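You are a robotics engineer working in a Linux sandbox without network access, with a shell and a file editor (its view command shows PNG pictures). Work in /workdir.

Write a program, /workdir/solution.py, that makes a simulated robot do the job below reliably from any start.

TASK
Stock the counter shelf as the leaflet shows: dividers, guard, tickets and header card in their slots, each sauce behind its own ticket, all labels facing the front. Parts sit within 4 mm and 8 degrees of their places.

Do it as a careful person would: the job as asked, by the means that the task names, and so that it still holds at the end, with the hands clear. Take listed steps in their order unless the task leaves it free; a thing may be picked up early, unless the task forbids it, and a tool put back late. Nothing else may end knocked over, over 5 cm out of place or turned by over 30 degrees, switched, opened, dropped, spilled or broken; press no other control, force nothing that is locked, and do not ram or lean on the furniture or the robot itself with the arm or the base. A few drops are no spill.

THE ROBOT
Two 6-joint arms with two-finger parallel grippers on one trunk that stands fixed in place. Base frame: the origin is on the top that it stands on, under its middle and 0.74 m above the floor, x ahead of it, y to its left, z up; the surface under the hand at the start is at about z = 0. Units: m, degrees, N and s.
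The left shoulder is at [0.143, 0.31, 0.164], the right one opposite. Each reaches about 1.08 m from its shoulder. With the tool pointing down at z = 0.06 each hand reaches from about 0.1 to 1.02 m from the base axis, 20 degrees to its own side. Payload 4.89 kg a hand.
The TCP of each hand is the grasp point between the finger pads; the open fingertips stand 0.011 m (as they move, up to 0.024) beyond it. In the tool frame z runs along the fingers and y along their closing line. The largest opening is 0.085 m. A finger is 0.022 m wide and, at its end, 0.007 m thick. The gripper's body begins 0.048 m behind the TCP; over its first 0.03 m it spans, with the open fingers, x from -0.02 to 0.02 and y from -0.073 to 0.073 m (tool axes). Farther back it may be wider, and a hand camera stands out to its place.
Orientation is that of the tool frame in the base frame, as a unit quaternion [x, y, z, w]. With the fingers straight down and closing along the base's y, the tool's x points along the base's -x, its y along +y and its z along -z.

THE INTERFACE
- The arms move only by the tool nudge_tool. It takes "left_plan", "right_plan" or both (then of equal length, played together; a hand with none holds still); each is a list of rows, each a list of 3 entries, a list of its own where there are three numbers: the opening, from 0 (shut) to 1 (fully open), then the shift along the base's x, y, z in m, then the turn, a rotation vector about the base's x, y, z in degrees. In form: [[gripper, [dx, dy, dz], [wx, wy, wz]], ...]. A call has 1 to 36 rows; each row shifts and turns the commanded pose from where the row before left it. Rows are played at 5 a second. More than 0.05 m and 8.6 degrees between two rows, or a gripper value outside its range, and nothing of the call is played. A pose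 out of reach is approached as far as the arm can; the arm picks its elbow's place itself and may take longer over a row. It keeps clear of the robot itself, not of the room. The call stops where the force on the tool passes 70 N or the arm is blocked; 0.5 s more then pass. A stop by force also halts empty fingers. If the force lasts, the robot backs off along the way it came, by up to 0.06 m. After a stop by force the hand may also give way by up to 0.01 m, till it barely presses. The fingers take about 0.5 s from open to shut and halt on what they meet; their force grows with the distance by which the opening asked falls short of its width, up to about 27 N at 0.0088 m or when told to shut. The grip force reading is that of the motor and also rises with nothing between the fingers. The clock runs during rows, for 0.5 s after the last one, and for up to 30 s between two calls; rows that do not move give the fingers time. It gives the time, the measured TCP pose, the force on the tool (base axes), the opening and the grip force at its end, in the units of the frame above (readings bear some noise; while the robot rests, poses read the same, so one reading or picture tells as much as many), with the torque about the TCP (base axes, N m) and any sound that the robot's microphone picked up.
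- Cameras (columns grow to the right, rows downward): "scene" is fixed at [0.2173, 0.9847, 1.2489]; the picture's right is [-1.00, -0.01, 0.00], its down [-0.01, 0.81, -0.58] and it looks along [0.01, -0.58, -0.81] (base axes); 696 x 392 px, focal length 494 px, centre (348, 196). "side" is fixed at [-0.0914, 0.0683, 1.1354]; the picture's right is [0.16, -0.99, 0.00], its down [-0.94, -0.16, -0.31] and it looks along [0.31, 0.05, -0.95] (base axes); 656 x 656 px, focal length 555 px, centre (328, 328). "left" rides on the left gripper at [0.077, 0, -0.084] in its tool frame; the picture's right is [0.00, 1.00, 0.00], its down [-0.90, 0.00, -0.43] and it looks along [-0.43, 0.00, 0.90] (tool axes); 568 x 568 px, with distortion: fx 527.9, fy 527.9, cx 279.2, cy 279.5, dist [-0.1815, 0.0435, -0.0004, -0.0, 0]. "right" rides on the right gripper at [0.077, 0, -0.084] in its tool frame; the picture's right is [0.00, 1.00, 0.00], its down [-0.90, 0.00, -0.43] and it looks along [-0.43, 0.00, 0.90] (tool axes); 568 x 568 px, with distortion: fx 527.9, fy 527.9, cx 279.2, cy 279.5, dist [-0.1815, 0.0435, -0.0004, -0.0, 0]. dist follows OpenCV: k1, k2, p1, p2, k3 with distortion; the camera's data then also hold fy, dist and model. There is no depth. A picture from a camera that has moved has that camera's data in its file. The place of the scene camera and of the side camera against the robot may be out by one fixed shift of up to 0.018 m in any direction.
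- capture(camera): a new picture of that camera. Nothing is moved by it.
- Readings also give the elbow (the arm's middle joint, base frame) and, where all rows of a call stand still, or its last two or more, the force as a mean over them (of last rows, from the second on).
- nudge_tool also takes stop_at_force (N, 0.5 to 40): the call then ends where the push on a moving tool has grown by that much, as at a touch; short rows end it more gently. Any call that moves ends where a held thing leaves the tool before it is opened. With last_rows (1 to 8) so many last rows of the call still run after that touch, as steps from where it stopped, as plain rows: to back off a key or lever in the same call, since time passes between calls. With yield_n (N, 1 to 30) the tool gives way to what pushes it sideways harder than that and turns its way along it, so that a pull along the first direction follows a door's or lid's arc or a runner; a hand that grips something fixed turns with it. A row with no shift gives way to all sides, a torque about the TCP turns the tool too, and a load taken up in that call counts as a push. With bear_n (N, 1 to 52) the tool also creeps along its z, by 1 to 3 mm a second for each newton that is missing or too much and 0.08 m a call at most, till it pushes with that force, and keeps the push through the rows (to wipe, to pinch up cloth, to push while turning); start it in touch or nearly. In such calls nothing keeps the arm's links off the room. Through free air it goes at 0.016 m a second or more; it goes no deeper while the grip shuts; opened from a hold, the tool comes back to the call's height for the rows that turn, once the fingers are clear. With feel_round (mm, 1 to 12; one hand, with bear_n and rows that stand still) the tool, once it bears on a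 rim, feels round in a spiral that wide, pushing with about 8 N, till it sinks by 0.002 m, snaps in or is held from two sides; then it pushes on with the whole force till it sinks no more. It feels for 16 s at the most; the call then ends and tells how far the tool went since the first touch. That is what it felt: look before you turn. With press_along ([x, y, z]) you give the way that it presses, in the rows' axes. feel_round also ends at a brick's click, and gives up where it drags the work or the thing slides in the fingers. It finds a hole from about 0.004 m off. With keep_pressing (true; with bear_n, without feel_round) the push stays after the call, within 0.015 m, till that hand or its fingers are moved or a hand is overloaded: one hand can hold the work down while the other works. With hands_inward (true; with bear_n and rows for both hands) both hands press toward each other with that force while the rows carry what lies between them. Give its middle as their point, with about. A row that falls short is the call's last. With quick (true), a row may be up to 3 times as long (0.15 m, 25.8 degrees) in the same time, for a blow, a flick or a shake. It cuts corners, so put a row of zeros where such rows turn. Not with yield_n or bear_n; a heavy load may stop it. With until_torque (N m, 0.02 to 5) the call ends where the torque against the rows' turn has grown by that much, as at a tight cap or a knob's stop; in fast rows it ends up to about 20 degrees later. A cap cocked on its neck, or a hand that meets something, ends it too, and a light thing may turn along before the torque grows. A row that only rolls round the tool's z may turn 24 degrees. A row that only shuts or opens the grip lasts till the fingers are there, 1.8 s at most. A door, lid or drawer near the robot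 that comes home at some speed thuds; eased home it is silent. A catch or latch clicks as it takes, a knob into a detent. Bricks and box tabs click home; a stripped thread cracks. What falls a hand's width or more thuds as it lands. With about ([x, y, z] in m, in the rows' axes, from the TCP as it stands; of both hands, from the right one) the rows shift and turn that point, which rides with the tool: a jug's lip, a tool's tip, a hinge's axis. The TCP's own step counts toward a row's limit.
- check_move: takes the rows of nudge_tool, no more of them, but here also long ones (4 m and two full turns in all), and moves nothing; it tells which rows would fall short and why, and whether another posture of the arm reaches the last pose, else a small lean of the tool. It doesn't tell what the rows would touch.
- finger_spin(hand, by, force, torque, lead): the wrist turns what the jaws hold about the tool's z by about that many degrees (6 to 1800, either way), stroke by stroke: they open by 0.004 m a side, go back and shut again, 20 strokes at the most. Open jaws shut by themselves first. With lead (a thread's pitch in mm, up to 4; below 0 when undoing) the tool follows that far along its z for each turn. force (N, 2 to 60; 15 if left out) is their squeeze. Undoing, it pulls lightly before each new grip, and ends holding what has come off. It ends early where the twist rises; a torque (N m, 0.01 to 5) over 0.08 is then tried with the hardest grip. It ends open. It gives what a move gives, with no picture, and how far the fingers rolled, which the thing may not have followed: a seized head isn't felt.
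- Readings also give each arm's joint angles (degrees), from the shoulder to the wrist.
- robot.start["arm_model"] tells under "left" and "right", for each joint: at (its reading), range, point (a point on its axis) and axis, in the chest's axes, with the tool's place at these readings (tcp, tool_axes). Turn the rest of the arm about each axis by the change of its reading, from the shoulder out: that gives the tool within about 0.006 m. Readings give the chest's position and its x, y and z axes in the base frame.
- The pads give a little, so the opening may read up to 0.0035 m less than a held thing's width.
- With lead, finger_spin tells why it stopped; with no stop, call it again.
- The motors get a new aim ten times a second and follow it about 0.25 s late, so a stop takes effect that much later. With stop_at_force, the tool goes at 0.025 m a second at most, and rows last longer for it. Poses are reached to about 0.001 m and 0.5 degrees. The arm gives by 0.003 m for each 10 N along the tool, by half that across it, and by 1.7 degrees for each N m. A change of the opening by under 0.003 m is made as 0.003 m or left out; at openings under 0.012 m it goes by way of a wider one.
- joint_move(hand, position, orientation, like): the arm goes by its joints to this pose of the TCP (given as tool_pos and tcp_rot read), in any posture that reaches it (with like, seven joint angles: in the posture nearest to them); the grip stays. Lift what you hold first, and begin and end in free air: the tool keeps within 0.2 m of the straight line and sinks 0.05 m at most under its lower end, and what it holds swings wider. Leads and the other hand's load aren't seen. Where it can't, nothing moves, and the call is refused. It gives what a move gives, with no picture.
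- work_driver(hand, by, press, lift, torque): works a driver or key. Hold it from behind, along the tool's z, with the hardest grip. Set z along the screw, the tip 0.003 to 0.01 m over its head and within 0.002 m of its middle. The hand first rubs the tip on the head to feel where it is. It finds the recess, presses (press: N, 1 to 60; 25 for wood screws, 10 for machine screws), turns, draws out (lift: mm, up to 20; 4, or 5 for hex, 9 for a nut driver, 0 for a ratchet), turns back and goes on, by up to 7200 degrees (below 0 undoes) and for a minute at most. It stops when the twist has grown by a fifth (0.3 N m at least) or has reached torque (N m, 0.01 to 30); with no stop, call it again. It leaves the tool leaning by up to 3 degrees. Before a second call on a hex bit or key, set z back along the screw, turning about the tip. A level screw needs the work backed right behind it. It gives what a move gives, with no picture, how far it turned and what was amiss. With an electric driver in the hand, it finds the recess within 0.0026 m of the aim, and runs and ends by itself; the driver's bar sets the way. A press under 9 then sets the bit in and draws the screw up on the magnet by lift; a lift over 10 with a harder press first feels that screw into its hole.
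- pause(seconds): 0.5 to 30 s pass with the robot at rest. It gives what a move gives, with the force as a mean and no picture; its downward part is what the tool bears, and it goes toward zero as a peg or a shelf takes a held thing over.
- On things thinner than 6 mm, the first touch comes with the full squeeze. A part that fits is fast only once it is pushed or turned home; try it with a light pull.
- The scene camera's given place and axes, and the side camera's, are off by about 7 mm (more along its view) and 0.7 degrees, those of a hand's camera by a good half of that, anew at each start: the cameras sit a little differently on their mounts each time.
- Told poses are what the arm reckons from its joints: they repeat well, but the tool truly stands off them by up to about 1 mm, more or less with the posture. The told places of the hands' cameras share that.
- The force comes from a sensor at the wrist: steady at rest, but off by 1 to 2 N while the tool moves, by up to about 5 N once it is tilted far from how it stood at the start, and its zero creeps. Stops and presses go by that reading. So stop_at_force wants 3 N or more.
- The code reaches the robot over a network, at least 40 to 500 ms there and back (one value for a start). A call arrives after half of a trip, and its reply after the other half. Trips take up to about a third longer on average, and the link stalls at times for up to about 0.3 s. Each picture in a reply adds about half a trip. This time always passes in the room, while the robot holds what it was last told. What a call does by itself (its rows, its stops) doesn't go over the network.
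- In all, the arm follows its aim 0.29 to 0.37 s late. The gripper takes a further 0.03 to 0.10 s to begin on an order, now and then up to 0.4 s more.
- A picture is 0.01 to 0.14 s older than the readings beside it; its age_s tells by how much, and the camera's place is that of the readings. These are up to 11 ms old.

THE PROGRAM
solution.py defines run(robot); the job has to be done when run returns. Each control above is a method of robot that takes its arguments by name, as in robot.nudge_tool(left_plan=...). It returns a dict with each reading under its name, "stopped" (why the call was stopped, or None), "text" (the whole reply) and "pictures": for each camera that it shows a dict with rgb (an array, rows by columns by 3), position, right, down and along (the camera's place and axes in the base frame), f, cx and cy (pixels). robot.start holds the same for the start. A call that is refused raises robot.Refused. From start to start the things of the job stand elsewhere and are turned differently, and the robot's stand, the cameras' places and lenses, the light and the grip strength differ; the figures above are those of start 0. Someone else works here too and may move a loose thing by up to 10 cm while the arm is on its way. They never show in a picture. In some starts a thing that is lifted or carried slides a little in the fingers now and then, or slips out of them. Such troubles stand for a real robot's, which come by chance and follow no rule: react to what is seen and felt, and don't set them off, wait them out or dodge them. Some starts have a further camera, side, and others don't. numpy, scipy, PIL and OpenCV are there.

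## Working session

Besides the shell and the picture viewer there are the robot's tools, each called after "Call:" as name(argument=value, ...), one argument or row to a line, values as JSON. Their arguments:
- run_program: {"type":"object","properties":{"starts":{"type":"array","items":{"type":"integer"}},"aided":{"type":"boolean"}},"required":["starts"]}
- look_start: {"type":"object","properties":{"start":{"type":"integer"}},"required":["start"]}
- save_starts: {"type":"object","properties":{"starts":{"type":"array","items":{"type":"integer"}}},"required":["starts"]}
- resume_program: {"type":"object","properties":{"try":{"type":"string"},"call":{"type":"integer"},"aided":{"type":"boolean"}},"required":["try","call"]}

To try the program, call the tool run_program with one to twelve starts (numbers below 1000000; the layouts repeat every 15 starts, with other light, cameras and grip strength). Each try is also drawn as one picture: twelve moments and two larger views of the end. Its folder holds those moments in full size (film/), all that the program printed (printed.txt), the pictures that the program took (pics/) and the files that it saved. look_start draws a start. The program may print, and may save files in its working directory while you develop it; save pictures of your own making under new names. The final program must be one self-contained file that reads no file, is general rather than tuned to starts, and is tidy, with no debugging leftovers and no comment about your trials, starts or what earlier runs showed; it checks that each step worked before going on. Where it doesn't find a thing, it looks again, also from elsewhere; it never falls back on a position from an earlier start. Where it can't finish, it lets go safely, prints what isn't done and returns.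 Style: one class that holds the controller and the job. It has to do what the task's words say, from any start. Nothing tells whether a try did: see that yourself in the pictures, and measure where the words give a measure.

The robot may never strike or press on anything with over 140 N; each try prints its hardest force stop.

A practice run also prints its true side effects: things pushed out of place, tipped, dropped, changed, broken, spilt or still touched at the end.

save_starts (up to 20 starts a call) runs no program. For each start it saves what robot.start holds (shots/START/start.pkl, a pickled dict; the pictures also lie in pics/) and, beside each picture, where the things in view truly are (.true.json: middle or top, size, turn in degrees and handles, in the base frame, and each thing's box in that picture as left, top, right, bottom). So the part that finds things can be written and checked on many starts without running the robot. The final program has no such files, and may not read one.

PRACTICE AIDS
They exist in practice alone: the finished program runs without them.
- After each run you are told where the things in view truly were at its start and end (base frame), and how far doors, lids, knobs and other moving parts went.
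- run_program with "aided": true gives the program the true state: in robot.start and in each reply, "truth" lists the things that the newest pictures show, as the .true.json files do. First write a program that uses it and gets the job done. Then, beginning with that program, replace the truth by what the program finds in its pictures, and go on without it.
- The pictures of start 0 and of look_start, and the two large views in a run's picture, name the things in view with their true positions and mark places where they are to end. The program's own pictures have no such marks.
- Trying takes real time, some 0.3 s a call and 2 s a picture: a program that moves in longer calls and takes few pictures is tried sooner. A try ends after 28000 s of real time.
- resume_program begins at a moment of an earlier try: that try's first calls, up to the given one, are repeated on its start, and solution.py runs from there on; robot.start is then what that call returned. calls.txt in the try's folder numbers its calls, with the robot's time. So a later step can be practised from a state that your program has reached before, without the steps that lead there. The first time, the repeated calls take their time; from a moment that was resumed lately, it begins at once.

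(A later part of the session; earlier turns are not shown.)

```bash
cd /workdir; cat src/64_look.py src/65_survey.py
```

```text
    # ---- looking

    def picture(self, hand):
        shot = self.robot.capture(camera=hand)['pictures'][hand]
        camera = np.eye(4)
        camera[:3] = np.c_[shot['right'], shot['down'], shot['along'], 1000 * np.array(shot['position'])]
        view = SimpleNamespace(rgb=shot['rgb'], smooth=cv2.GaussianBlur(shot['rgb'].astype(np.float32), (0, 0), 0.7),
                               tool=self.tool(hand), camera=camera, mount=self.mount[hand], lens=shot['dist'],
                               focal=shot['f'], centre=np.array([shot['cx'], shot['cy']]))
        spheres = []
        for arm in HANDS:
            links, fingers = arm_spheres(arm, self.joints(arm)) * [1, 1, 1, 0.92], hand_spheres(round(self.opening(arm)))
            if arm == hand:
                links, fingers = links[:21], fingers[fingers[:, 0] < 40]
            spheres += [links, carry(self.tool(arm), fingers + [0, 0, 0, 2.5 if view.mount.any() else 5])]
        view.open = open_pixels(view, np.concatenate(spheres))
        view.white = np.percentile(view.smooth[view.open > 0].mean(1), 85)
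        return view

    def glance(self, hand, target):
        """Turn the wrist alone until its camera faces a point, and take a picture."""
        now = self.posture(hand)
        wrists = np.array(list(product(range(0, 141, 5), range(30, 151, 5), range(-165, 166, 15))))
        joints = np.c_[np.tile(now[:3], (len(wrists), 1)), wrists]
        poses = skeleton(hand, joints)[3]
        eyes = poses @ CAMERA @ turn(y=6)
        astray = unit(target - eyes[:, :3, 3]) - eyes[:, :3, 2]
        cost = 100 * dot(astray, astray) + poses[:, 2, 1] ** 2 + (1 + poses[:, 2, 2]) ** 2 + ((wrists[:, 2] - now[5]) / 500) ** 2
        for goal in joints[np.argsort(cost)[:40]]:
            way = np.r_[[now], joint_line(now, goal)]
            room = self.room(hand, way, **self.setting(hand))
            if room.min() >= min(room[0], ROOMY / 2) and self.follow(hand, [way]):
                break
        return self.picture(hand)

    def blocked(self, hand, joints, target, skip):
        """For which postures something stands between the hand's camera and a point."""
        eyes = (skeleton(hand, joints)[3] @ CAMERA)[:, :3, 3]
        hidden = np.zeros(len(eyes), bool)
        for links in (arm_spheres(hand, joints)[:, :21], arm_spheres(OTHER[hand], self.joints(OTHER[hand]))):
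            hidden |= (segment_distance(links[..., :3], eyes[:, None], target) < links[..., 3] + 15).any(1)
        for thing in self.things:
            if thing is not skip:
                back = invert(thing.pose)
                hidden |= hides(thing.kind, apply(back, eyes), apply(back, target))
        return hidden

    def face(self, hand, target, distance, yaws, slant=CAMERA_SLANT, subject=None, idle=None):
        """Bring a camera to face a point from about this distance and slant, along one of some yaws; tells whether
        it did. The subject does not count as hiding the point; idle is a posture that the other arm needs next."""
        self.rise(hand)
        self.set_grip(hand, FULL_OPENING)
        wishes = np.array(list(product(range(-180, 180, 15), (-20, -10, 0, 10), (1, 1.25, 1.6))), float)
        wishes[:, 0] += yaws[0]
        poses = np.array([gaze(target, yaw, slant + more, distance * times) for yaw, more, times in wishes])
        joints = joints_for(hand, poses)
        room = self.room(hand, joints, high=True, **self.setting(hand))
        if idle is not None:
            room = np.minimum(room, self.room(hand, joints, idle=idle, **self.setting(hand)))
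        fits = room > ROOMY / 2
        wishes, poses, joints = wishes[fits], poses[fits], joints[fits]
        cost = np.abs(wishes[:, 1]) / 12 + 4 * wishes[:, 2] + np.abs(joints - self.posture(hand)).max(1, initial=0) / 150
        cost += 5 * self.blocked(hand, joints, target, subject) + np.abs(wrap(wishes[:, :1] - yaws)).min(1) / 25
        for _ in range(min(len(cost), 8)):
            pose = poses[cost.argmin()]
            if self.travel(hand, pose):
                return True
            cost += 5 * (np.linalg.norm(poses[:, :3, 3] - pose[:3, 3], axis=1) < 90)
        return False

    def look_round(self, thing, point, distance, yaws, slant=CAMERA_SLANT, far_hand=False):
        """Pictures of a point of a thing along each of some yaws of the thing, by the nearer hand or the other."""
        target = apply(thing.pose, point)
        hand = 'left' if (target[1] > 0) != far_hand else 'right'
        self.park(OTHER[hand])
        shoot = self.shelf_picture if thing is self.shelf else self.picture
        return [shoot(hand) for yaw in yaws if self.face(hand, target, distance, [yaw_of(thing.pose) + yaw], slant, thing)]

    def refit(self, views, thing, spread, reach=8, pivot=(0, 0, 0)):
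        """Fit a thing to views; gives the share of its edges that match, or 0 where too few show."""
        (count, match), = fit(views, [thing], self.things, spread, reach, pivot) if views else [(0, 0)]
        return match if count > 10 else 0.0

    def shelf_picture(self, hand):
        """A picture, with its camera and tool shifted so that the shelf shows where it is known to be."""
        view, known = self.picture(hand), self.shelf.pose
        match = self.refit([view], self.shelf, [2, 2, 2, 0.1, 0.1, 0.4], 12, (0, 0, 60))
        error, self.shelf.pose = known @ invert(self.shelf.pose), known
        if match > 0.3:
            view.camera, view.tool = error @ view.camera, error @ view.tool
        return view

    def calibrate(self, hand):
        """Learn how a hand's camera sits, from the shelf as it shows from all round."""
        self.park(OTHER[hand])
        heading = yaw_of(self.shelf.pose)
        posts = (0, 340, 135), (60, 215, 75), (0, 300, 0), (-60, 215, -75), (0, 340, -135)
        views = [self.picture(hand) for y, distance, yaw in posts
                 if self.face(hand, apply(self.shelf.pose, [-15, y, 60]), distance, [heading + yaw], subject=self.shelf)]
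        require(len(views) > 2, 'too few views of the shelf')
        for reach in (12, 0):
            (_, match), = fit(views, [self.shelf], self.things, [3, 3, 0.2, 0.02, 0.02, 0.5], reach, calibrate=True)
        require(match > 0.5, 'cannot make out the shelf')
    # ---- taking stock of the counter

    def riders(self, fixture):
        return [thing for thing in self.things if stands_on(fixture, thing)]

    def move_with_riders(self, fixture, pose):
        move = pose @ invert(fixture.pose)
        for thing in self.riders(fixture) + [fixture]:
            thing.pose = move @ thing.pose

    def find_fixture(self, kind, views):
        parts, yaws, least = SOUGHT[kind]
        others = [fixture for fixture in self.fixture.values() if fixture.kind != kind]
        scores = plan_scores(without(views, others), parts, yaws)
        for score, pose in plan_peaks(scores, yaws, 4, 60):
            thing = new_thing(kind, pose @ parts[0][1])
            if kind == 'shelf':
                for mount in self.mount.values():
                    mount[:] = 0
                (count, match), = fit(views, [thing], [], [4, 4, 0.3, 0, 0, 1], 12, calibrate=True)
            else:
                (count, match), = fit(views, [thing], others, [8, 8, 0, 0, 0, 2], 16)
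            expected = kind in self.fixture and stands_at(self.fixture[kind], thing.pose)
            if score > 0.8 * scores.max() and count > 300 and match > least * (0.7 if expected else 1):
                return thing
        return None

    def find_jars(self, views, kind, count, middle, radius):
        """Up to so many upright jars of a kind within a radius of a point, at its level."""
        found = []
        for score, pose in jar_peaks(views, kind, count + 2, middle, radius):
            jar = new_thing(kind, pose)
            if middle[2] < 10:
                jar.pose[2, 3] = 4 * stands_on(self.fixture['tray'], jar)
            if score > 0.05 and all(distance_to(other, pose[:3, 3] + 20 * UP) > 12 for other in self.things if other.kind in JARS):
                found.append((score, self.refit(views, jar, [5, 5, 0, 0, 0, 0], 10), jar))
        return [jar for score, match, jar in sorted(found, key=lambda one: -one[0] * one[1]) if match > 0.42][:count]

    def find_sauces(self, views):
        """Find anew the sauces that are not on the shelf yet, on the tray or near it. Tells whether all are there."""
        self.things = [thing for thing in self.things if thing.kind not in JARS or stands_on(self.shelf, thing)]
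        views = without(views, [self.shelf, self.fixture['leaflet']])
        for kind in SAUCES:
            for radius in (150, 300):
                if self.missing(kind):
                    self.things += self.find_jars(views, kind, self.missing(kind), apply(self.fixture['tray'].pose, 4 * UP), radius)
        return not any(map(self.missing, SAUCES))

    def missing(self, name):
        return len(self.places[name]) - sum(thing.name == name for thing in self.things)

    def survey(self):
        """Find everything from high above. The shoulders keep still until it is known what stands round them."""
        def rise(lean, elbow):
            for hand in HANDS:
                now = self.posture(hand)
                self.follow(hand, [np.r_[[now], joint_line(now, np.r_[now[0], lean, elbow, lean + elbow, 90, now[5]])]])

        def seek(what, finder):
            for lean, elbow, x in ((-4, 50, 400), (-20, 85, 200), (5, 45, 600), (None, None, None)):
                found = finder()
                if found:
                    return found
                require(x, f'cannot find the {what}')
                rise(lean, elbow)
                views.extend(self.glance(hand, np.array([x, y, 40])) for hand in HANDS for y in (-350, 0, 350))

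        rise(*HIGH)
        views = [self.glance(hand, np.array([x, SIDE[hand] * y, 40])) for hand in HANDS
                 for x, y in ((290, 400), (290, 130), (290, -140), (290, -420), (560, -330))]
        for kind in FIXTURES:
            self.fixture[kind] = seek(kind, lambda: self.find_fixture(kind, views))
            self.things.append(self.fixture[kind])
        self.things += [new_thing(kind, self.fixture['rack'].pose @ pose) for kind, pose in SOUGHT['rack'][0][1:]]
        # Which ticket is which is a guess until each is held up and read.
        for ticket, sauce in zip(self.things[-len(SAUCES):], SAUCES):
            ticket.name = sauce + ' ticket'
        self.rack_home = self.fixture['rack'].pose
        seek('sauces', lambda: self.find_sauces(views))

    def read_leaflet(self):
        """Learn from the leaflet's view from above which sauce belongs in which lane."""
        leaflet = self.fixture['leaflet']
        for distance, yaw, far_hand in ((260, 90, False), (340, 120, False), (340, 60, True)):
            views = self.look_round(leaflet, [135, 0, 75], distance, [yaw], 45, far_hand)
            self.refit(views, leaflet, [6, 1, 2, 0.5, 0, 1.5], 25)
            colours = [colour_at(views, leaflet, [(x + a, y, z + b) for x, y, z in lane for a, b in product((-4, 0, 4), repeat=2)],
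                                 self.things) for lane in LEAFLET_LANES]
            lanes = all(colour is not None for colour in colours) and lane_order(colours)
            if lanes:
                self.places = places_for(lanes)
                return
        raise RuntimeError('cannot read the leaflet')

    def review(self, kind, yaws):
        """Close pictures from round the rack or the tray, by which it is found anew."""
        fixture = self.fixture[kind]
        for distance, far_hand in ((330, False), (480, False), (400, True), (330, False)):
            views = self.look_round(fixture, bounds_of(kind)[0] + 25 * UP, distance, yaws, 28, far_hand)
            found = views and self.find_fixture(kind, views)
            if found:
                moved = np.linalg.norm((found.pose - fixture.pose)[:3, 3])
                self.move_with_riders(fixture, found.pose)
                if moved < 30:
                    return views
        raise RuntimeError(f'cannot find the {kind} again')

    def measure(self, views, thing):
        """Fit a thing near where it was; if it matches poorly, also farther off, and a plate as leaning. Gives the match."""
        known, fits = thing.pose, []
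        for way, lean, reach in ((1.5, 1, 12), (3, 4, 25)):
            thing.pose = known
            if not upright(known):
                self.refit(views, thing, [way, way, way, lean, 1.5, 0.5], reach, bounds_of(thing.kind)[0])
            elif thing.kind in PLATES:
                self.refit(views, thing, [way, way, 0.3, lean, 0, 1], reach)
            else:
                self.refit(views, thing, [1.7 * way, 1.7 * way, 0.3, 0, 0, 0], reach)
            fits.append((self.refit(views, thing, np.zeros(6), 0) - 0.05 * len(fits), thing.pose))
            if fits[0][0] > 0.65:
                break
        match, thing.pose = max(fits, key=lambda one: one[0])
        return match

    def find_plate(self, views, plate):
        """Measure a plate in its holder, or else in one that was taken to be empty. Tells whether it shows."""
        rack, known = self.fixture['rack'], plate.pose
        holders = [rack.pose @ pose for kind, pose in SOUGHT['rack'][0][1:] if kind == plate.kind]
        for pose in [known] + [pose for pose in holders if not any(stands_at(other, pose) for other in self.riders(rack))]:
            plate.pose = pose
            if self.measure(views, plate) > 0.5:
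                return True
        plate.pose = known
        return False

    def rest_poses(self, views, thing, region):
        """Poses, each with its match, in which a dropped thing may have come to rest within a region of the plan."""
        bare = without(views, [other for other in self.things if other.kind not in FIXTURES and other is not thing])
        for tilt, levels in (JAR_RESTS if thing.kind in JARS else PLATE_RESTS).items():
            yaws = np.arange(0, 360 if tilt else 1 if thing.kind in JARS else 180, 3.0)
            for rest in (resting(thing.kind, tilt, level) for level in levels):
                for _, pose in plan_peaks(plan_scores(bare, [(thing.kind, rest)], yaws) * region, yaws, 3, 20):
                    thing.pose = pose @ rest
                    for spread, reach in (([5, 3, 3, 8, 1.5, 1], 20), ([1.5, 1.5, 1.5, 2, 1, 1], 8)):
                        (count, match), = fit(views, [thing], self.things, spread, reach, bounds_of(thing.kind)[0])
                    if not sinks_into(thing, self.things):
                        yield match * min(count / 200, 1), thing.pose

    def orient(self, views, thing, found, last):
        """Match and pose of a dropped thing, turned the way round that its corners, its colours and its last pose suggest."""
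        middle, fits = bounds_of(thing.kind)[0], []
        for flip in (turn(), turn(x=180), turn(y=180), turn(z=180)):
            thing.pose = found @ shift(*middle) @ flip @ shift(*-middle)
            match = self.refit(views, thing, [0.5] * 6, 0, middle) + 0.1 * semblance(views, thing, self.things)
            if thing.pose[2, 2] > -0.7:
                fits.append((match + 0.01 * dot(thing.pose[:3, 0], last[:3, 0]), thing.pose))
        return max(fits, key=lambda one: one[0])

    def find_astray(self, thing):
        """Seek a dropped thing, upright or fallen, round the pose in which it was last. Tells whether it shows."""
        last = thing.pose if thing.last is None else thing.last
        spot, fits = new_thing(thing.kind, stand(*last[:2, 3], yaw_of(last))), [(0.62, thing.pose)]
        thing.source = thing.pose if thing.source is None else thing.source
        for distance, radius in ((380, 150), (580, 330)):
            views = self.look_round(spot, 40 * UP, distance, (-135, -45, 45, 135))
            rests = sorted(self.rest_poses(views, thing, plan_disc(last[:3, 3], radius)), key=lambda one: -one[0])
            fits += [self.orient(views, thing, pose, last) for _, pose in rests[:4]]
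            match, thing.pose = max(fits, key=lambda one: one[0])
            if match > 0.78:
                break
        if thing.kind in JARS:
            self.read_label(thing, views, 0)
        return match > fits[0][0]

    def review_rack(self):
        """Measure the rack and the plates in it. Gives those that don't show."""
        views = self.review('rack', (-90, 0, 90, 180))
        return [plate for plate in self.riders(self.fixture['rack']) if plate.kind in PLATES and not self.find_plate(views, plate)]

    def read_ticket(self, ticket, view):
        """Tells whether a ticket can be read. If it is not the one that it was taken for, it trades names with that one."""
        sauce = ticket_sauce(view, ticket, self.things)
        for other in self.things:
            if other.name == f'{sauce} ticket' and not other.done:
                ticket.name, other.name = other.name, ticket.name
                require(other is ticket, f'this is the {ticket.name}')
                return True
        return False

    def read_label(self, jar, views, least=3):
        """Turn a jar, as it is known, to where its label shows, if that is at least so sure. Gives how sure it is."""
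        angle, lead = best_turn(sum(label_scores(view, jar, self.things) for view in views))
        if lead >= least:
            jar.pose = jar.pose @ turn(z=angle)
        return lead

    def review_tray(self):
        """Find the sauces on the tray and which way their labels face. Those that don't show are sought where they were."""
        views = self.review('tray', (-135, -45, 45, 135))
        before = [thing for thing in self.things if thing.kind in JARS and not stands_on(self.shelf, thing)]
        if not self.find_sauces(views):
            views += self.look_round(self.fixture['tray'], 40 * UP, 480, (-90, 0, 90, 180))
            self.find_sauces(views)
        jars = [thing for thing in self.things if thing.kind in JARS and not stands_on(self.shelf, thing)]
        for jar in jars:
            self.refit(views, jar, [3, 3, 0, 0, 0, 0])
        if min([self.read_label(jar, views) for jar in jars], default=9) < 5:
            views += self.look_round(self.fixture['tray'], 40 * UP, 300, (-90, 0, 90, 180), 40)
            for jar in jars:
                self.read_label(jar, views, 0)
        for jar in before:
            if self.missing(jar.kind) and not any(stands_at(other, jar.pose) for other in jars) and self.find_astray(jar):
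                self.things.append(jar)
```

```bash
cd /workdir; cat src/70_carry.py src/80_job.py src/90_run.py
```

```text
    # ---- taking and placing one thing

    def holds(self, hand, thing):
        width = width_in(thing.kind, invert(thing.pose) @ self.tool(hand))
        return abs(self.opening(hand) - width) < (5 if thing.kind in JARS else 1.2 if width < 10 else 1.7)

    def grip_on(self, hand, thing, grasp):
        """Come over a thing, check where it is, and shut the fingers on it."""
        entry = grasp @ shift(z=-40) if is_pinch(grasp) else shift(z=40) @ grasp
        self.park(OTHER[hand])
        self.rise(hand)
        self.set_grip(hand, opening_for(thing.kind, grasp))
        way = self.way_up(hand, thing.pose @ entry, **self.setting(hand))
        require(self.travel(hand, skeleton(hand, way[:3][-1])[3]), f'no way to the {thing.name}')
        views = [self.picture(hand)]
        match = self.refit(views, thing, [1, 1, 0, 0, 0, 0.3], 8) if thing.kind == 'rack' else self.measure(views, thing)
        # A middling match may be that of a neighbour; it only counts once the rack has been looked at again.
        least = 0.3 if thing.kind not in PLATES else 0.45 if any(failed.thing is thing for failed in self.failures) else 0.65
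        require(match > least, f'the {thing.name} is not where it was')
        require(self.creep(hand, thing.pose @ entry, 8) and self.creep(hand, thing.pose @ grasp, 6),
                f'the fingers meet something at the {thing.name}')
        if is_pinch(grasp):
            self.pinch(hand, thing, width_in(thing.kind, grasp))
        else:
            self.set_grip(hand, 0)

    def pinch(self, hand, thing, width):
        """Shut the fingers on a fallen thing, as low down as they go; on a plate just enough, lest they ride over it."""
        if not self.creep(hand, self.aim[hand] @ shift(z=9), 3, 0.7):
            self.play(hand, [self.aim[hand] @ shift(z=tip_depth(self.grip[hand]) - tip_depth(width) + 0.7)])
        self.set_grip(hand, width - 3 if thing.kind in PLATES else 0)

    def take(self, hand, thing, grasp):
        self.grip_on(hand, thing, grasp)
        require(self.holds(hand, thing), f'the fingers miss the {thing.name}')
        held = invert(thing.pose) @ self.tool(hand)
        self.load[hand] = thing, held if is_pinch(grasp) else squared(held)
        if is_pinch(grasp) or upright(thing.pose):
            thing.source = self.tool(hand) @ invert(self.load[hand][1])
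        require(self.creep(hand, shift(z=LIFT) @ self.aim[hand], 15), f'the {thing.name} does not come free')

    def hand_over(self, plan):
        """Pinch a fallen thing up with one hand and take it over, by its top, with the other."""
        thing, hand, giver, source = plan.thing, plan.hand, OTHER[plan.hand], plan.thing.source
        self.take(giver, thing, plan.pinch)
        if thing.kind in PLATES and (invert(plan.pinch) @ self.load[giver][1])[2, 3] < 6:
            thing.source = self.perch(giver, thing, plan.pinch)
            self.put_back(giver)
            self.take(giver, thing, plan.pinch)
        require(self.travel(giver, plan.meeting @ plan.pinch), f'no way with the {thing.name}')
        self.set_grip(hand, opening_for(thing.kind))
        require(self.travel(hand, thing.pose @ shift(z=APART) @ plan.grasp)
                and self.creep(hand, thing.pose @ shift(z=55) @ plan.grasp), f'no way to the {thing.name}')
        self.refit([self.picture(arm) for arm in HANDS], thing, [1.5, 1.5, 1.5, 2, 1, 1], 15, bounds_of(thing.kind)[0])
        require(self.creep(hand, thing.pose @ shift(z=45) @ plan.grasp) and self.creep(hand, thing.pose @ plan.grasp, 4, 3),
                f'the fingers meet something at the {thing.name}')
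        self.set_grip(hand, 0)
        require(self.holds(hand, thing), f'the fingers miss the {thing.name}')
        self.load[hand], thing.source = (thing, squared(invert(thing.pose) @ self.tool(hand))), source
        self.let_go(giver)
        self.creep(giver, self.aim[giver] @ shift(z=-APART), 8)
        self.park(giver)

    def let_go(self, hand):
        (thing, grasp), self.load[hand] = self.load[hand], None
        self.set_grip(hand, opening_for(thing.kind, grasp))

    def put_back(self, hand):
        """Put the held thing where it was taken from; if that fails, on what is below it."""
        thing, grasp = self.load[hand]
        home, slot = stand(*thing.source[:2, 3], yaw_of(thing.source), thing.source[2, 3]), 10 * (thing.kind in PLATES)
        if is_pinch(grasp):
            home, slot = thing.source, 0
        over = stands_at(thing, shift(z=LIFT) @ home) or self.travel(hand, shift(z=30) @ home @ grasp)
        if not (over and self.approach(hand, shift(z=slot + 4) @ home @ grasp) and self.slot_in(hand, home, slot)):
            self.creep(hand, shift(z=-thing.pose[2, 3]) @ self.aim[hand], 4, 2)
        self.let_go(hand)

    def fit_held(self, thing, pose, grasp, own, side):
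        """Fit a held thing, from a guess of its pose, to the views of its own hand and of the other. Gives the match."""
        thing.pose = pose
        if thing.kind in PLATES:
            return self.refit([side], thing, [4, 0, 4, 0, 4, 0], 40, (grasp[0, 3], 0, size_of(thing.kind)[2]))
        pivot = 0, 0, grasp[2, 3]
        self.refit([own], thing, [2, 2, 4, 0.2, 0.2, 0], 40, pivot)
        self.refit([own, side], thing, [1, 1, 1, 0.1, 0.1, 0], 12, pivot)
        if self.refit([side], thing, np.zeros(6), 0) < 0.4:
            self.refit([own, side], thing, [2, 2, 3, 4, 4, 0], 40, pivot)
        return np.mean([self.refit([view], thing, np.zeros(6), 0) for view in (own, side)])

    def sight(self, hand, least):
        """Measure how the held thing sits in the fingers: from above, and from the side with the other hand's camera.
        Tells whether it matches at least so well."""
        thing, grasp = self.load[hand]
        own, side = self.shelf_picture(hand), self.shelf_picture(OTHER[hand])
        guess = own.tool @ (shift(y=finger_offset(own)) @ invert(squared(grasp)) if thing.kind in PLATES else invert(grasp))
        fits = [(self.fit_held(thing, shift(z=-slide) @ guess, grasp, own, side) - slide / 300, thing.pose)
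                for slide in (0, SLIDE)]
        match, thing.pose = max(fits, key=lambda one: one[0])
        if thing.kind in JARS:
            self.read_label(thing, [own, side])
        seen = match > least and (thing.kind != 'ticket' or self.read_ticket(thing, side))
        self.load[hand] = thing, invert(thing.pose) @ self.tool(hand) if seen else grasp
        thing.pose = self.tool(hand) @ invert(self.load[hand][1])
        return seen

    def watch(self, hand, goal):
        """Bring the other hand to where it makes out the held thing."""
        thing, grasp = self.load[hand]
        faces = yaw_of(goal) + np.array([90, -90] if thing.kind in ('divider', 'guard', 'header') else [90])
        distance = 230 + 0.6 * size_of(thing.kind)[0]
        # The guard shows past the header card only from high up.
        slant = 38 if thing.kind == 'guard' else 55
        for farther, aside, lower, least in ((0, 0, 0, 0.57), (60, 25, -10, 0.57), (60, -25, 5, 0.45), (0, 0, -15, 0.3)):
            if self.face(OTHER[hand], thing.pose[:3, 3] + 15 * UP, distance + farther, faces + aside, slant + lower,
                         thing, joints_for(hand, goal @ grasp)) and self.sight(hand, least):
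                return
        raise RuntimeError(f'cannot make out the {thing.name}')

    def height(self, hand, goal):
        """How far the held thing is above a pose."""
        return (self.load[hand][0].pose - goal)[2, 3]

    def push_home(self, hand, goal, slot=0):
        """Lower the held thing till it bears, more firmly once it is in a slot of this depth. Tells whether it is down."""
        for _ in range(4):
            height = self.height(hand, goal)
            free = self.creep(hand, shift(z=-6 - height) @ self.aim[hand], 3 if height > slot - 3 else 8, 1.5)
            if free or self.height(hand, goal) > height - 0.5 or self.height(hand, goal) < 1.5:
                break
        return not free and self.height(hand, goal) < 3.5

    def slot_in(self, hand, goal, slot):
        """Push the held thing home, feeling for the slot if it meets the rim. Tells whether it is down."""
        for feel in (True, True, False):
            if self.push_home(hand, goal, slot):
                return True
            if not feel or self.height(hand, goal) > slot + 4:
                return False
            self.play(hand, [self.aim[hand]], rest=1, bear_n=6, feel_round=3, press_along=[0, 0, -1])
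            self.aim[hand] = self.tool(hand)

    def seat_plate(self, hand, goal):
        """Slot a plate in; a divider is then slid to the back wall."""
        plate, grasp = self.load[hand]
        entry = goal @ shift(x=-3) if plate.kind == 'divider' else goal
        down = self.approach(hand, shift(z=RIM[plate.kind] + 3) @ entry @ grasp) and self.slot_in(hand, goal, SLOT[plate.kind])
        if down and plate.kind == 'divider':
            self.creep(hand, shift(*9 * goal[:3, 0] + 0.5 * UP) @ self.aim[hand], 5, 1)
        return down

    def seat_guard(self, hand, goal):
        """The guard barely fits between the side walls: dip one end, feel for the wall, and slot it in by that measure."""
        guard, grasp = self.load[hand]
        dipped = goal @ shift(-4, 0, RIM['guard'] - 1) @ turn(y=4) @ grasp
        above = shift(z=HOVER + 2) @ dipped
        if not (self.creep(hand, above) and self.creep(hand, dipped, 3, 2)):
            return False
        free = self.creep(hand, shift(*10 * goal[:3, 0]) @ dipped, 3, 0.5)
        gap = SHELF_INSIDE - apply(invert(goal) @ guard.pose, [size_of('guard')[0] / 2, 0, 11])[0]
        self.play(hand, [dipped, dipped, above])
        if free or abs(gap) > 3.5:
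            return False
        self.load[hand] = guard, shift(x=-gap) @ grasp
        return self.seat_plate(hand, goal)

    def seat_ticket(self, hand, goal):
        """Find the pocket by leaning the ticket on its back, which stands higher than the pane in front."""
        back, grasp = goal[:3, 1], self.load[hand][1]
        if not (self.approach(hand, goal @ shift(0, -1.2, RIM['ticket'] + 3) @ grasp)
                and self.creep(hand, shift(z=SLOT['ticket'] + 1.7 - self.height(hand, goal)) @ self.aim[hand], 3, 1)):
            return False
        self.creep(hand, shift(*3.2 * back) @ self.aim[hand], 3, 0.5)
        if not self.creep(hand, shift(z=-7) @ self.aim[hand], 4, 1):
            return False
        self.play(hand, [shift(*-dot(back, (self.load[hand][0].pose - goal)[:3, 3]) * back) @ self.aim[hand]])
        return self.push_home(hand, goal, SLOT['ticket'])

    def seat_jar(self, hand, goal):
        jar, grasp = self.load[hand]
        astray = wrap(yaw_of(jar.pose) - yaw_of(goal))
        goal = goal @ turn(z=astray) if abs(astray) > 15 else goal
        return (self.creep(hand, shift(z=RIM[jar.kind] + 10) @ goal @ grasp) and self.approach(hand, shift(z=14) @ goal @ grasp)
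                and self.push_home(hand, goal))

    def check_place(self, thing, views):
        """Measure a thing that stands on the shelf, and note whether it is as it should be. Tells whether it shows."""
        place = min((self.shelf.pose @ place for place in self.places[thing.name]),
                    key=lambda place: np.linalg.norm((place - thing.pose)[:3, 3]))
        if thing.kind in PLATES:
            thing.pose = place
            match = self.refit(views, thing, [2, 0.3, 2, 1, 1.5, 0.2], 15)
        else:
            thing.pose = stand(*thing.pose[:2, 3], yaw_of(thing.pose), place[2, 3])
            match = self.refit(views, thing, [2, 2, 0, 0, 0, 0], 25)
            self.read_label(thing, views)
        move, spin = step_between(place, thing.pose)
        shows = match > (0.55 if thing.kind in PLATES else 0.45)
        thing.done = shows and np.linalg.norm(move) < 3.2 and np.linalg.norm(spin) < 6
        return shows

    def inspect(self, things):
        """Measure things on the shelf from its front. Tells whether they all show."""
        self.withdraw()
        views = self.look_round(self.shelf, [-20, 0, 70], 330, (50, 0, -50), 42)
        return all([self.check_place(thing, views) for thing in things])

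    def deliver(self, plan):
        """Take a thing to its place while the other hand watches."""
        thing, hand, goal, watcher = plan.thing, plan.hand, plan.goal, OTHER[plan.hand]
        hover = hover_over(thing.kind, goal)
        seat = {'divider': self.seat_plate, 'header': self.seat_plate, 'guard': self.seat_guard,
                'ticket': self.seat_ticket}.get(thing.kind, self.seat_jar)
        if plan.pinch is None:
            self.take(hand, thing, plan.grasp)
        else:
            self.hand_over(plan)
        ways = islice(self.routes(hand, self.aim[hand], hover @ self.load[hand][1], **self.setting(hand)), 4)
        require(self.follow(hand, chain(ways, [np.r_[[self.posture(hand)], plan.way[1:]]])), f'no way with the {thing.name}')
        for along in (0, 0.9, -0.9, 0, 1.8, -1.8, None):
            require(along is not None, f'the {thing.name} does not go into its place')
            self.watch(hand, goal)
            if seat(hand, goal @ shift(x=along)):
                break
            self.creep(hand, shift(z=-self.height(hand, hover)) @ self.aim[hand], 15)
        self.let_go(hand)
        self.creep(hand, shift(z=RIM[thing.kind] + HOVER) @ self.aim[hand], 8)
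        shows = self.check_place(thing, [self.shelf_picture(eye) for eye in (watcher, hand)[:1 + (thing.kind in JARS)]])
        self.park(watcher)
        self.rise(hand)
        require(shows or self.inspect([thing]), f'the {thing.name} does not show in its place')
    # ---- the job

    def goals_for(self, thing):
        """The poses in which a thing may be put next: at the place where it stands, else at a free one."""
        places = [self.shelf.pose @ place for place in self.places[thing.name]]
        free = [pose for pose in places if not any(stands_at(other, pose) for other in self.things if other is not thing)]
        return [pose for pose in free if stands_at(thing, pose)] or (free[:1] if thing.kind in JARS else free)

    def next_plan(self, things):
        """A plan for the first of some things that has one, fallen ones last. A jar may first be stood in its place
        turned another way."""
        for angle in (0, 60, -60, 120, -120):
            for thing in sorted(things, key=lambda thing: not upright(thing.pose)):
                for goal in self.goals_for(thing) if thing.kind in JARS or angle == 0 else ():
                    plan = (thing.pose[2, 2] > 0.5 and self.plan_carry(thing, goal @ turn(z=angle))
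                            or not upright(thing.pose) and self.plan_hand_over(thing, goal @ turn(z=angle)))
                    if plan:
                        return plan
        return None

    def rack_moves(self):
        """Poses of the rack, the nearest first, that are clear of all else and not far from where it stood at first."""
        rack = self.fixture['rack']
        middle = bounds_of('rack')[0] * [1, 1, 0]
        outline = np.array([(x, y, 4) for x in np.linspace(-153, 153, 21) for y in np.linspace(-22, 217, 17)])
        feet = [(SHOULDER[hand][:2], FOOT - 10) for hand in HANDS] + [(np.zeros(2), 60)]
        others = [thing for thing in self.things if thing is not rack and not stands_on(rack, thing)]

        def room(pose):
            points = apply(pose, outline)
            return min([distance_to(thing, points).min() for thing in others]
                       + [np.linalg.norm(points[:, :2] - foot, axis=1).min() - radius for foot, radius in feet])

        least = min(room(rack.pose), 6)
        for way, angle, heading in product((12, 20, 28, 36), (0, 8, -8), range(0, 360, 30)):
            pose = shift(*apply(turn(z=heading), [way, 0, 0])) @ rack.pose @ shift(*middle) @ turn(z=angle) @ shift(*-middle)
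            if room(pose) >= least and np.linalg.norm(apply(pose - self.rack_home, [middle, 0 * middle]), axis=1).max() < 42:
                yield pose

    def usable_grasps(self, hand, plate):
        """The grasps of a plate that have room at its place; for a fallen one, the pinches."""
        if not upright(plate.pose):
            return pinches_of(plate.kind)
        grasps = grasps_of(plate.kind)[0]
        return grasps[self.grasp_room(hand, plate, self.goals_for(plate)[0], grasps) > TIGHT]

    def slide_rack(self, plates):
        """Slide the rack a little, by the ribs of an emptied holder, to where a hand gets at these plates."""
        rack, (grasps, costs) = self.fixture['rack'], grasps_of('rack')
        start, best = rack.pose, None
        before = {hand: self.grasp_room(hand, rack, start, grasps) for hand in HANDS}
        usable = [{hand: self.usable_grasps(hand, plate) for hand in HANDS} for plate in plates]
        for pose in list(self.rack_moves()):
            self.move_with_riders(rack, pose)
            rooms = [max(self.grasp_room(hand, plate, plate.pose, good[hand]).max(initial=0) for hand in HANDS)
                     for plate, good in zip(plates, usable)]
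            gain = np.clip(np.array(rooms) - TIGHT, 0, 6) ** 0.5
            if gain.sum() > (best[0] + 0.1 if best else 0):
                for hand in HANDS:
                    room = np.minimum(before[hand], self.grasp_room(hand, rack, pose, grasps))
                    if room.max() > TIGHT:
                        best = gain.sum(), pose, hand, grasps[np.argmin(np.where(room > TIGHT, costs + 30 / room, np.inf))]
            self.move_with_riders(rack, start)
        require(best, f'no hand gets at the {plates[0].name}')
        _, pose, hand, grasp = best
        self.grip_on(hand, rack, grasp)
        self.creep(hand, pose @ invert(start) @ self.aim[hand], 20, 2)
        self.move_with_riders(rack, self.tool(hand) @ invert(grasp) if self.opening(hand) > 8 else rack.pose)
        self.move_with_riders(rack, stand(*rack.pose[:2, 3], yaw_of(rack.pose)))
        self.set_grip(hand, opening_for('rack'))

    def withdraw(self):
        """Put down whatever is held and bring both arms out of the way."""
        for hand in sorted(HANDS, key=lambda hand: -self.tool(hand)[2, 3] + 1000 * bool(self.load[hand])):
            if self.load[hand]:
                self.attempt(self.put_back, hand)
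                self.load[hand] = None
            if self.grip[hand] < max(self.opening(hand) - 1, 1):
                self.set_grip(hand, min(round(self.opening(hand)) + 12, FULL_OPENING))
            self.rise(hand)
            self.park(hand)

    def recover(self, thing):
        """After a mishap with a thing, find out where it and its fellows are."""
        self.withdraw()
        thing.last = thing.pose
        if stands_on(self.shelf, thing) and self.inspect([thing]):
            return
        thing.pose = thing.pose if thing.source is None else thing.source
        if thing.kind in JARS:
            self.review_tray()
            return
        for plate in self.review_rack() + [thing] * (not stands_on(self.fixture['rack'], thing)):
            require(self.find_astray(plate) or not self.review_rack(), f'cannot find the {plate.name}')

    def complete(self, names):
        """Put everything of these names in its place."""
        for _ in range(30):
            for name in names:
                require(not self.missing(name), f'cannot find the {name}')
            things = [thing for name in names for thing in self.things if thing.name == name and not thing.done]
            if not things:
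                return
            hopeful = [thing for thing in things if sum(failed.thing.name == thing.name for failed in self.failures) < 6]
            plan = self.next_plan(hopeful)
            if plan:
                if not self.attempt(self.deliver, plan):
                    self.recover(plan.thing)
                self.failures += [plan] * (not plan.thing.done)
                continue
            self.stalls += 1
            require(hopeful and self.stalls < 7, f'cannot get the {things[0].name} into its place')
            plates = [thing for thing in hopeful if thing.kind in PLATES and stands_on(self.fixture['rack'], thing)]
            if plates and self.attempt(self.slide_rack, plates):
                self.review_rack()
            else:
                self.recover(hopeful[0])
        raise RuntimeError('too many mishaps')

    def attempt(self, step, *arguments):
        """Do a part of the job; tells whether it went through."""
        try:
            step(*arguments)
            return True
        except (RuntimeError, ValueError, cv2.error, self.robot.Refused) as trouble:
            print(f'Trouble: {trouble}.')
            return False

    def prepare(self):
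        self.survey()
        for hand in HANDS:
            self.calibrate(hand)
        self.read_leaflet()
        self.review_rack()

    def stock(self):
        """Go through the leaflet's steps, look the shelf over, and put right what is amiss."""
        for _ in range(3):
            for names in STEPS:
                if names[0] in JARS and set(names) & set(self.undone()):
                    self.review_tray()
                self.complete(names)
            self.inspect([thing for thing in self.things if thing.done])
            if not self.undone():
                return

    def undone(self):
        return [name for name, places in self.places.items()
                if sum(thing.name == name and thing.done for thing in self.things) < len(places)]

    def work(self):
        if self.attempt(self.prepare):
            self.attempt(self.stock)
        self.attempt(self.withdraw)
        print(f'Not done: {", ".join(self.undone())}.' if self.undone() else 'The shelf is stocked.')
def run(robot):
    Stocker(robot).work()
```

```bash
cd /workdir; cat dev/hooks.py | head -120; cat dev/hooks_topple.py; cat dev/lg.py
```

```text
import pickle,traceback,time
def tilt_of(pose): return np.degrees(np.arccos(np.clip(pose[2,2],-1,1)))
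np.set_printoptions(precision=2,suppress=True,linewidth=170)
LOG=open('log.txt','w')
def log(*a): print(*a,file=LOG,flush=True)
def xyw(T): return np.r_[T[:3,3],yaw_of(T)].round(1)
_pic=Stocker.picture;NP=[0];TR=[[]]
class Spy:
    def __init__(s,r): s.r=r;s.n=0
    def __getattr__(s,k):
        f=getattr(s.r,k)
        if k not in('capture','nudge_tool','check_move','pause','joint_move'): return f
        def g(**a):
            s.n+=1;o=f(**a)
            if k=='capture': TR[0]=o.get('truth') or []
            if k=='check_move' and 'short' in o['text']: log('  check',o['text'][:300])
            return o
        return g
def picture(self,hand):
    v=_pic(self,hand);v.n=NP[0];NP[0]+=1
    d={k:x for k,x in vars(v).items() if k!='smooth'};d.update(hand=hand,truth=TR[0],reply={k:x for k,x in self.reply.items() if k not in('pictures','arm_model')},things=[(t.kind,t.pose) for t in self.things],load=self.load[hand] and (self.load[hand][0].kind,self.load[hand][1]))
    d['state']=dict(things=self.things,mount=self.mount,aim=self.aim,grip=self.grip,rack_home=self.rack_home,places=self.places,call=self.robot.n)
    d['open']=np.packbits(d['open']);d['rgb']=cv2.imencode('.png',d['rgb'])[1]
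    pickle.dump(d,open(f'v{v.n}.pkl','wb'));log('pic',v.n,hand,'t',self.reply['t'],'call',self.robot.n);return v
Stocker.picture=picture
_play=Stocker.play
def play(self,hand,poses,rest=2,**o):
    try: return _play(self,hand,poses,rest,**o)
    finally:
        m,w=step_between(poses[-1],self.tool(hand))
        log(f' play {hand[0]} n{len(poses)} t{self.reply["t"]:.0f}',poses[-1][:3,3].round(1),'err',m.round(1),w.round(2),'F',self.force(hand).round(1),'T',self.reply[hand+'_torque'],f'op {self.opening(hand):.1f}/{self.reply[hand+"_grip_force"]:.0f}',o or '',(self.reply['stopped'] or '').replace('the force on the tool changed by as much as was asked','touch').split('; the commanded')[0],[l for l in self.reply['text'].split('\n') if 'sound' in l or 'short' in l or 'feel' in l or 'felt' in l] or '')
Stocker.play=play
def true_of(t):
    c=apply(t.pose,[0,0,size_of(t.kind)[2]/2]);L=[x for x in TR[0] if t.kind in x['name'] and ('ticket' in x['name'])==(t.kind=='ticket')]
    if not L: return ''
    x=min(L,key=lambda x:np.linalg.norm(1000*np.array(x['centre'])-c));return f"vs true {(c-1000*np.array(x['centre'])).round(1)} yaw {wrap(yaw_of(t.pose)-x['yaw']):.1f} tilt {x['tilt']}/{tilt_of(t.pose):.1f}"+(' '+x['name'] if t.kind=='ticket' else '')
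def brief(x):
    if isinstance(x,SimpleNamespace) and hasattr(x,'kind'): return x.name
    if isinstance(x,SimpleNamespace) and hasattr(x,'hand'): return f'{x.thing.name} {x.hand} {"" if x.pinch is None else (untwist(x.pinch).round(),xyw(x.meeting))} tilt {180-tilt_of(x.grasp):.0f} at {x.grasp[:3,3].round()}'
    if isinstance(x,SimpleNamespace): return f'v{getattr(x,"n","")}'
    if isinstance(x,(list,tuple)): return '['+','.join(map(brief,x))+']'
    if isinstance(x,np.ndarray) and x.shape==(4,4): return str(xyw(x))
    if isinstance(x,(float,np.floating)): return f'{x:.2f}'
    return str(x)
def spy(name,before=False,after=None,args=slice(None)):
    f=getattr(Stocker,name)
    def g(self,*a,**k):
        if before: log('>',name,*map(brief,a),'t',self.reply['t'],'call',self.robot.n)
        try: r=f(self,*a,**k)
        except RuntimeError as e: log('!!',name,e);raise
        if after is not None: log('<',name,*map(brief,a[args]),'=',brief(r),after(self,*a))
        return r
    setattr(Stocker,name,g)
def state(t): return f'{xyw(t.pose)} '+(true_of(t) if t.kind not in FIXTURES else '')
def everything(kinds): return lambda S,*a:''.join(f'\n    {t.name} {state(t)}' for t in S.things if t.kind in kinds and not t.done)
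spy('measure',False,lambda S,v,t:state(t))
for n in 'deliver recover slide_rack withdraw put_back read_leaflet'.split(): spy(n,True)
spy('survey',True,everything(list(FIXTURES)+list(JARS)))
spy('calibrate',True,lambda S,h:f'{S.mount[h]} shelf {xyw(S.shelf.pose)}')
spy('read_leaflet',False,lambda S:list(S.places))
spy('review_rack',True,everything(['rack']+list(PLATES)));spy('inspect',True);spy('find_astray',True,lambda S,p:state(p));spy('hand_over',True);spy('orient',False,lambda *a:'',slice(0,0));spy('review_tray',True,everything(['tray']+list(JARS)))
spy('refit',False,lambda S,v,t,*a:state(t),slice(0,2))
spy('read_label',False,lambda S,t,v,*a:state(t),slice(0,2))
spy("sight",False,lambda S,h,least:f'{state(S.load[h][0])} grasp {untwist(S.load[h][1]@DOWN).round(1)}')
spy('push_home',False,lambda S,h,g,*a:f'height {S.height(h,g):.1f}',slice(0,0))
for n in('seat_plate','seat_guard','seat_ticket','seat_jar'): spy(n,True,lambda S,h,g:f'{untwist(invert(g)@S.load[h][0].pose).round(1)}',slice(0,0))
spy('check_place',False,lambda S,t,v:f'done {t.done} {min((untwist(invert(S.shelf.pose@g)@t.pose).round(1) for g in S.places[t.name]),key=np.linalg.norm)} {true_of(t)}',slice(0,1))
spy('face',False,lambda *a:'',slice(0,4))
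_fo=finger_offset
def finger_offset(v):
    r=_fo(v);log('  finger',round(r,2));return r
_ts=ticket_sauce
def ticket_sauce(v,t,o):
    r=_ts(v,t,o);log('  reads',r);return r
def run(robot):
    try: Stocker(Spy(robot)).work()
    except Exception: traceback.print_exc(file=LOG);LOG.flush();print(traceback.format_exc()[-600:])
_take=Stocker.take;SEEN={};RNG=[None]
def take(self,hand,thing,grasp):
    _take(self,hand,thing,grasp);rng=RNG[0]
    if is_pinch(grasp): return
    SEEN[thing.name]=SEEN.get(thing.name,0)+1
    if SEEN[thing.name]!=WHEN.get(thing.name): return
    g=self.load[hand][1]
    for _ in range(30):
        if thing.kind in JARS:
            a=rng.uniform(0,360);pose=shift(z=45)@thing.pose@turn(z=a)@turn(x=42)@turn(z=-a)
        else:
            s=rng.choice([-1,1]);pose=thing.pose@shift(rng.normal()*2,s*rng.uniform(3,8),rng.uniform(15,40))@turn(x=rng.normal()*4)
        up=shift(z=45*(thing.kind in JARS))@self.aim[hand];way=np.r_[line(self.aim[hand],up,12),line(up,pose@g,12,5)]
        if self.room(hand,joints_for(hand,way[len(way)//2:]),**self.setting(hand)).min()>4: break
    else: return
    self.play(hand,way);self.let_go(hand);self.play(hand,[self.aim[hand]],rest=3);self.picture(hand)
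    log('DROP',thing.name,[(x['name'],x['centre'],x['yaw'],x['tilt']) for x in TR[0] if x['tilt']>8],xyw(thing.pose))
    thing.pose=stand(*thing.pose[:2,3],yaw_of(thing.pose))
    raise RuntimeError('made-up drop of '+thing.name)
Stocker.take=take
def work(self):
    global WHEN
    self.prepare()
    RNG[0]=rng=np.random.default_rng(int(abs(self.fixture['rack'].pose[0,3])*1000))
    WHEN={str(k):int(rng.integers(1,3)) for k in rng.permutation(SAUCES)[:1]}
    WHEN.update({str(k):1 for k in rng.permutation(STEPS[2])[:2]});k=str(rng.choice(['divider','header','guard']));WHEN[k]=int(rng.integers(1,4)) if k=='divider' else 1;log(WHEN)
    for names in STEPS:
        if names[0] in JARS: self.attempt(self.review_tray)
        if not self.attempt(self.complete,names): self.attempt(self.withdraw)
    self.inspect([t for t in self.things if t.done]);self.withdraw();print(self.undone())
Stocker.work=work
# lg.py run start regex_from nlines [exclude regex]
import sys,glob,re
a=sys.argv[1:];L=open(glob.glob(f'/workdir/runs/{a[0]}_start{a[1]}/log.txt')[0]).read().split('\n')
pat,_,k=a[2].partition('#');i=[i for i,l in enumerate(L) if re.search(pat,l)][int(k or 0)];n=0
for l in L[i:]:
    if len(a)>4 and re.search(a[4],l): continue
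    l=re.sub(r'np\.float\d+\(([^)]*)\)',r'\1',l).replace("'stop_at_force'",'sf').replace('stopped in ','').replace(' hand','').replace('approached as far as the arm can','').replace('vs true','~').replace(' price ticket','').replace(' = None','')
    l=re.sub(r' T \[[^]]*\]','',l) if 'play' in l else l
    l=re.sub(r'(?<![\d.])-0\.(?!\d)','0',l);l=re.sub(r'(\d)\.(?!\d)',r'\1',l)
    print(re.sub(r' +',' ',l).replace('[ ','[').replace(' ]',']')[:230]);n+=1
    if n>=int(a[3]): break
```

```bash
cd /workdir; for s in 5 1 8 13; do echo "=== $s"; grep -n -E '!!|DROP|Trouble' runs/039_start$s/log.txt | cut -c1-200 | head -30; done
```

```text
=== 5
273:DROP header [('header card', [0.349, -0.447, 0.056], 21.0, 9)] [ 349.3 -441.6   55.3   20.1]
274:!! deliver made-up drop of header
393:!! hand_over the fingers miss the header
394:!! deliver the fingers miss the header
656:DROP oyster ticket [('oyster sauce price ticket', [0.266, -0.345, 0.009], -67.0, 90)] [ 236.4 -340.1   48.2  -70. ]
657:!! deliver made-up drop of oyster ticket
745:!! hand_over the fingers miss the oyster ticket
746:!! deliver the fingers miss the oyster ticket
840:!! put_back the oyster ticket has slipped out of the fingers
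841:!! hand_over the oyster ticket has slipped out of the fingers
842:!! deliver the oyster ticket has slipped out of the fingers
934:!! hand_over the fingers miss the oyster ticket
935:!! deliver the fingers miss the oyster ticket
1030:!! hand_over the fingers miss the oyster ticket
1031:!! deliver the fingers miss the oyster ticket
1124:!! hand_over the fingers miss the oyster ticket
1125:!! deliver the fingers miss the oyster ticket
1253:DROP hot pot ticket [('hot pot dip price ticket', [0.22, -0.339, 0.009], -72.0, 90), ('oyster sauce price ticket', [0.129, -0.27, 0.001], -160.0, 90)] [ 192.2 -341.6   54.3  -77.8]
1254:!! deliver made-up drop of hot pot ticket
1601:DROP hot pot [('oyster sauce price ticket', [0.129, -0.27, 0.001], -160.0, 90), ('small hot pot dip jar', [0.22, 0.207, 0.04], -39.0, 74)] [225.3 210.5  68.9 -23.9]
1602:!! deliver made-up drop of hot pot
1915:!! deliver the peanut has slipped out of the fingers
2058:!! hand_over the hot pot has slipped out of the fingers
2059:!! deliver the hot pot has slipped out of the fingers
=== 1
273:DROP header [] [ 349.  -401.5   48.9   16.4]
274:!! deliver made-up drop of header
593:DROP hot pot ticket [('hot pot dip price ticket', [0.204, -0.297, 0.009], -73.0, 90)] [ 184.  -301.7   61.   -73.1]
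594:!! deliver made-up drop of hot pot ticket
683:DROP oyster ticket [('hot pot dip price ticket', [0.204, -0.297, 0.009], -73.0, 90), ('oyster sauce price ticket', [0.208, -0.284, 0.01], -73.0, 90)] [ 227.6 -285.4   67.3  -74.3]
684:!! deliver made-up drop of oyster ticket
804:!! hand_over the hot pot ticket is not where it was
805:!! deliver the hot pot ticket is not where it was
899:!! hand_over the fingers miss the hot pot ticket
900:!! deliver the fingers miss the hot pot ticket
995:!! hand_over the fingers miss the hot pot ticket
996:!! deliver the fingers miss the hot pot ticket
1091:!! hand_over the fingers miss the hot pot ticket
1092:!! deliver the fingers miss the hot pot ticket
1191:!! hand_over the fingers miss the hot pot ticket
1192:!! deliver the fingers miss the hot pot ticket
1290:!! hand_over the fingers miss the oyster ticket
1291:!! deliver the fingers miss the oyster ticket
2316:DROP peanut [('hot pot dip price ticket', [0.201, -0.286, 0.009], -71.0, 90), ('oyster sauce price ticket', [0.204, -0.273, 0.01], -73.0, 90), ('small peanut butter jar', [0.387, 0.323, 0.03], -1
2317:!! deliver made-up drop of peanut
=== 8
190:!! deliver the divider is not where it was
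341:DROP header [] [ 321.1 -446.5   56.2   -3.3]
342:!! deliver made-up drop of header
658:DROP sesame ticket [('sesame paste price ticket', [0.282, -0.378, 0.009], -94.0, 90)] [ 263.4 -375.5   59.5  -93.5]
659:!! deliver made-up drop of sesame ticket
835:DROP oyster ticket [('sesame paste price ticket', [0.282, -0.378, 0.009], -94.0, 90), ('oyster sauce price ticket', [0.282, -0.309, 0.015], -89.0, 106)] [ 252.5 -298.5   46.4  -94.1]
836:!! deliver made-up drop of oyster ticket
934:!! hand_over the fingers miss the sesame ticket
935:!! deliver the fingers miss the sesame ticket
1103:!! hand_over the fingers miss the sesame ticket
1104:!! deliver the fingers miss the sesame ticket
1195:!! hand_over the fingers miss the sesame ticket
1196:!! deliver the fingers miss the sesame ticket
1285:!! hand_over the fingers miss the sesame ticket
1286:!! deliver the fingers miss the sesame ticket
1382:!! put_back the sesame ticket has slipped out of the fingers
1383:!! hand_over the sesame ticket has slipped out of the fingers
1384:!! deliver the sesame ticket has slipped out of the fingers
1604:DROP oyster [('sesame paste price ticket', [0.306, -0.46, 0.016], 179.0, 70)] [381.6 260.4  68.4 -47.5]
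1605:!! deliver made-up drop of oyster
=== 13
318:DROP guard [('front guard', [0.317, -0.525, 0.01], 4.0, 90)] [ 317.2 -538.7   67.3    3.9]
319:!! deliver made-up drop of guard
497:DROP sesame ticket [('sesame paste price ticket', [0.22, -0.445, 0.015], -86.0, 108)] [ 246.6 -444.2   45.4  -85.7]
498:!! deliver made-up drop of sesame ticket
669:DROP peanut ticket [('peanut butter price ticket', [0.241, -0.447, 0.013], -86.0, 76), ('sesame paste price ticket', [0.254, -0.444, 0.015], -86.0, 107)] [ 223.9 -449.6   44.   -85.5]
670:!! deliver made-up drop of peanut ticket
835:!! hand_over the fingers miss the peanut ticket
836:!! deliver the fingers miss the peanut ticket
944:!! slide_rack no hand gets at the sesame ticket
1018:!! slide_rack no hand gets at the sesame ticket
1092:!! slide_rack no hand gets at the sesame ticket
1166:!! slide_rack no hand gets at the sesame ticket
1243:!! slide_rack no hand gets at the sesame ticket
1406:DROP oyster [('peanut butter price ticket', [0.24, -0.447, 0.013], -86.0, 76), ('sesame paste price ticket', [0.253, -0.444, 0.015], -86.0, 107), ('small oyster sauce bottle', [0.326, 0.178, 0.04
1407:!! deliver made-up drop of oyster
1892:!! hand_over the oyster is not where it was
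1893:!! deliver the oyster is not where it was
```

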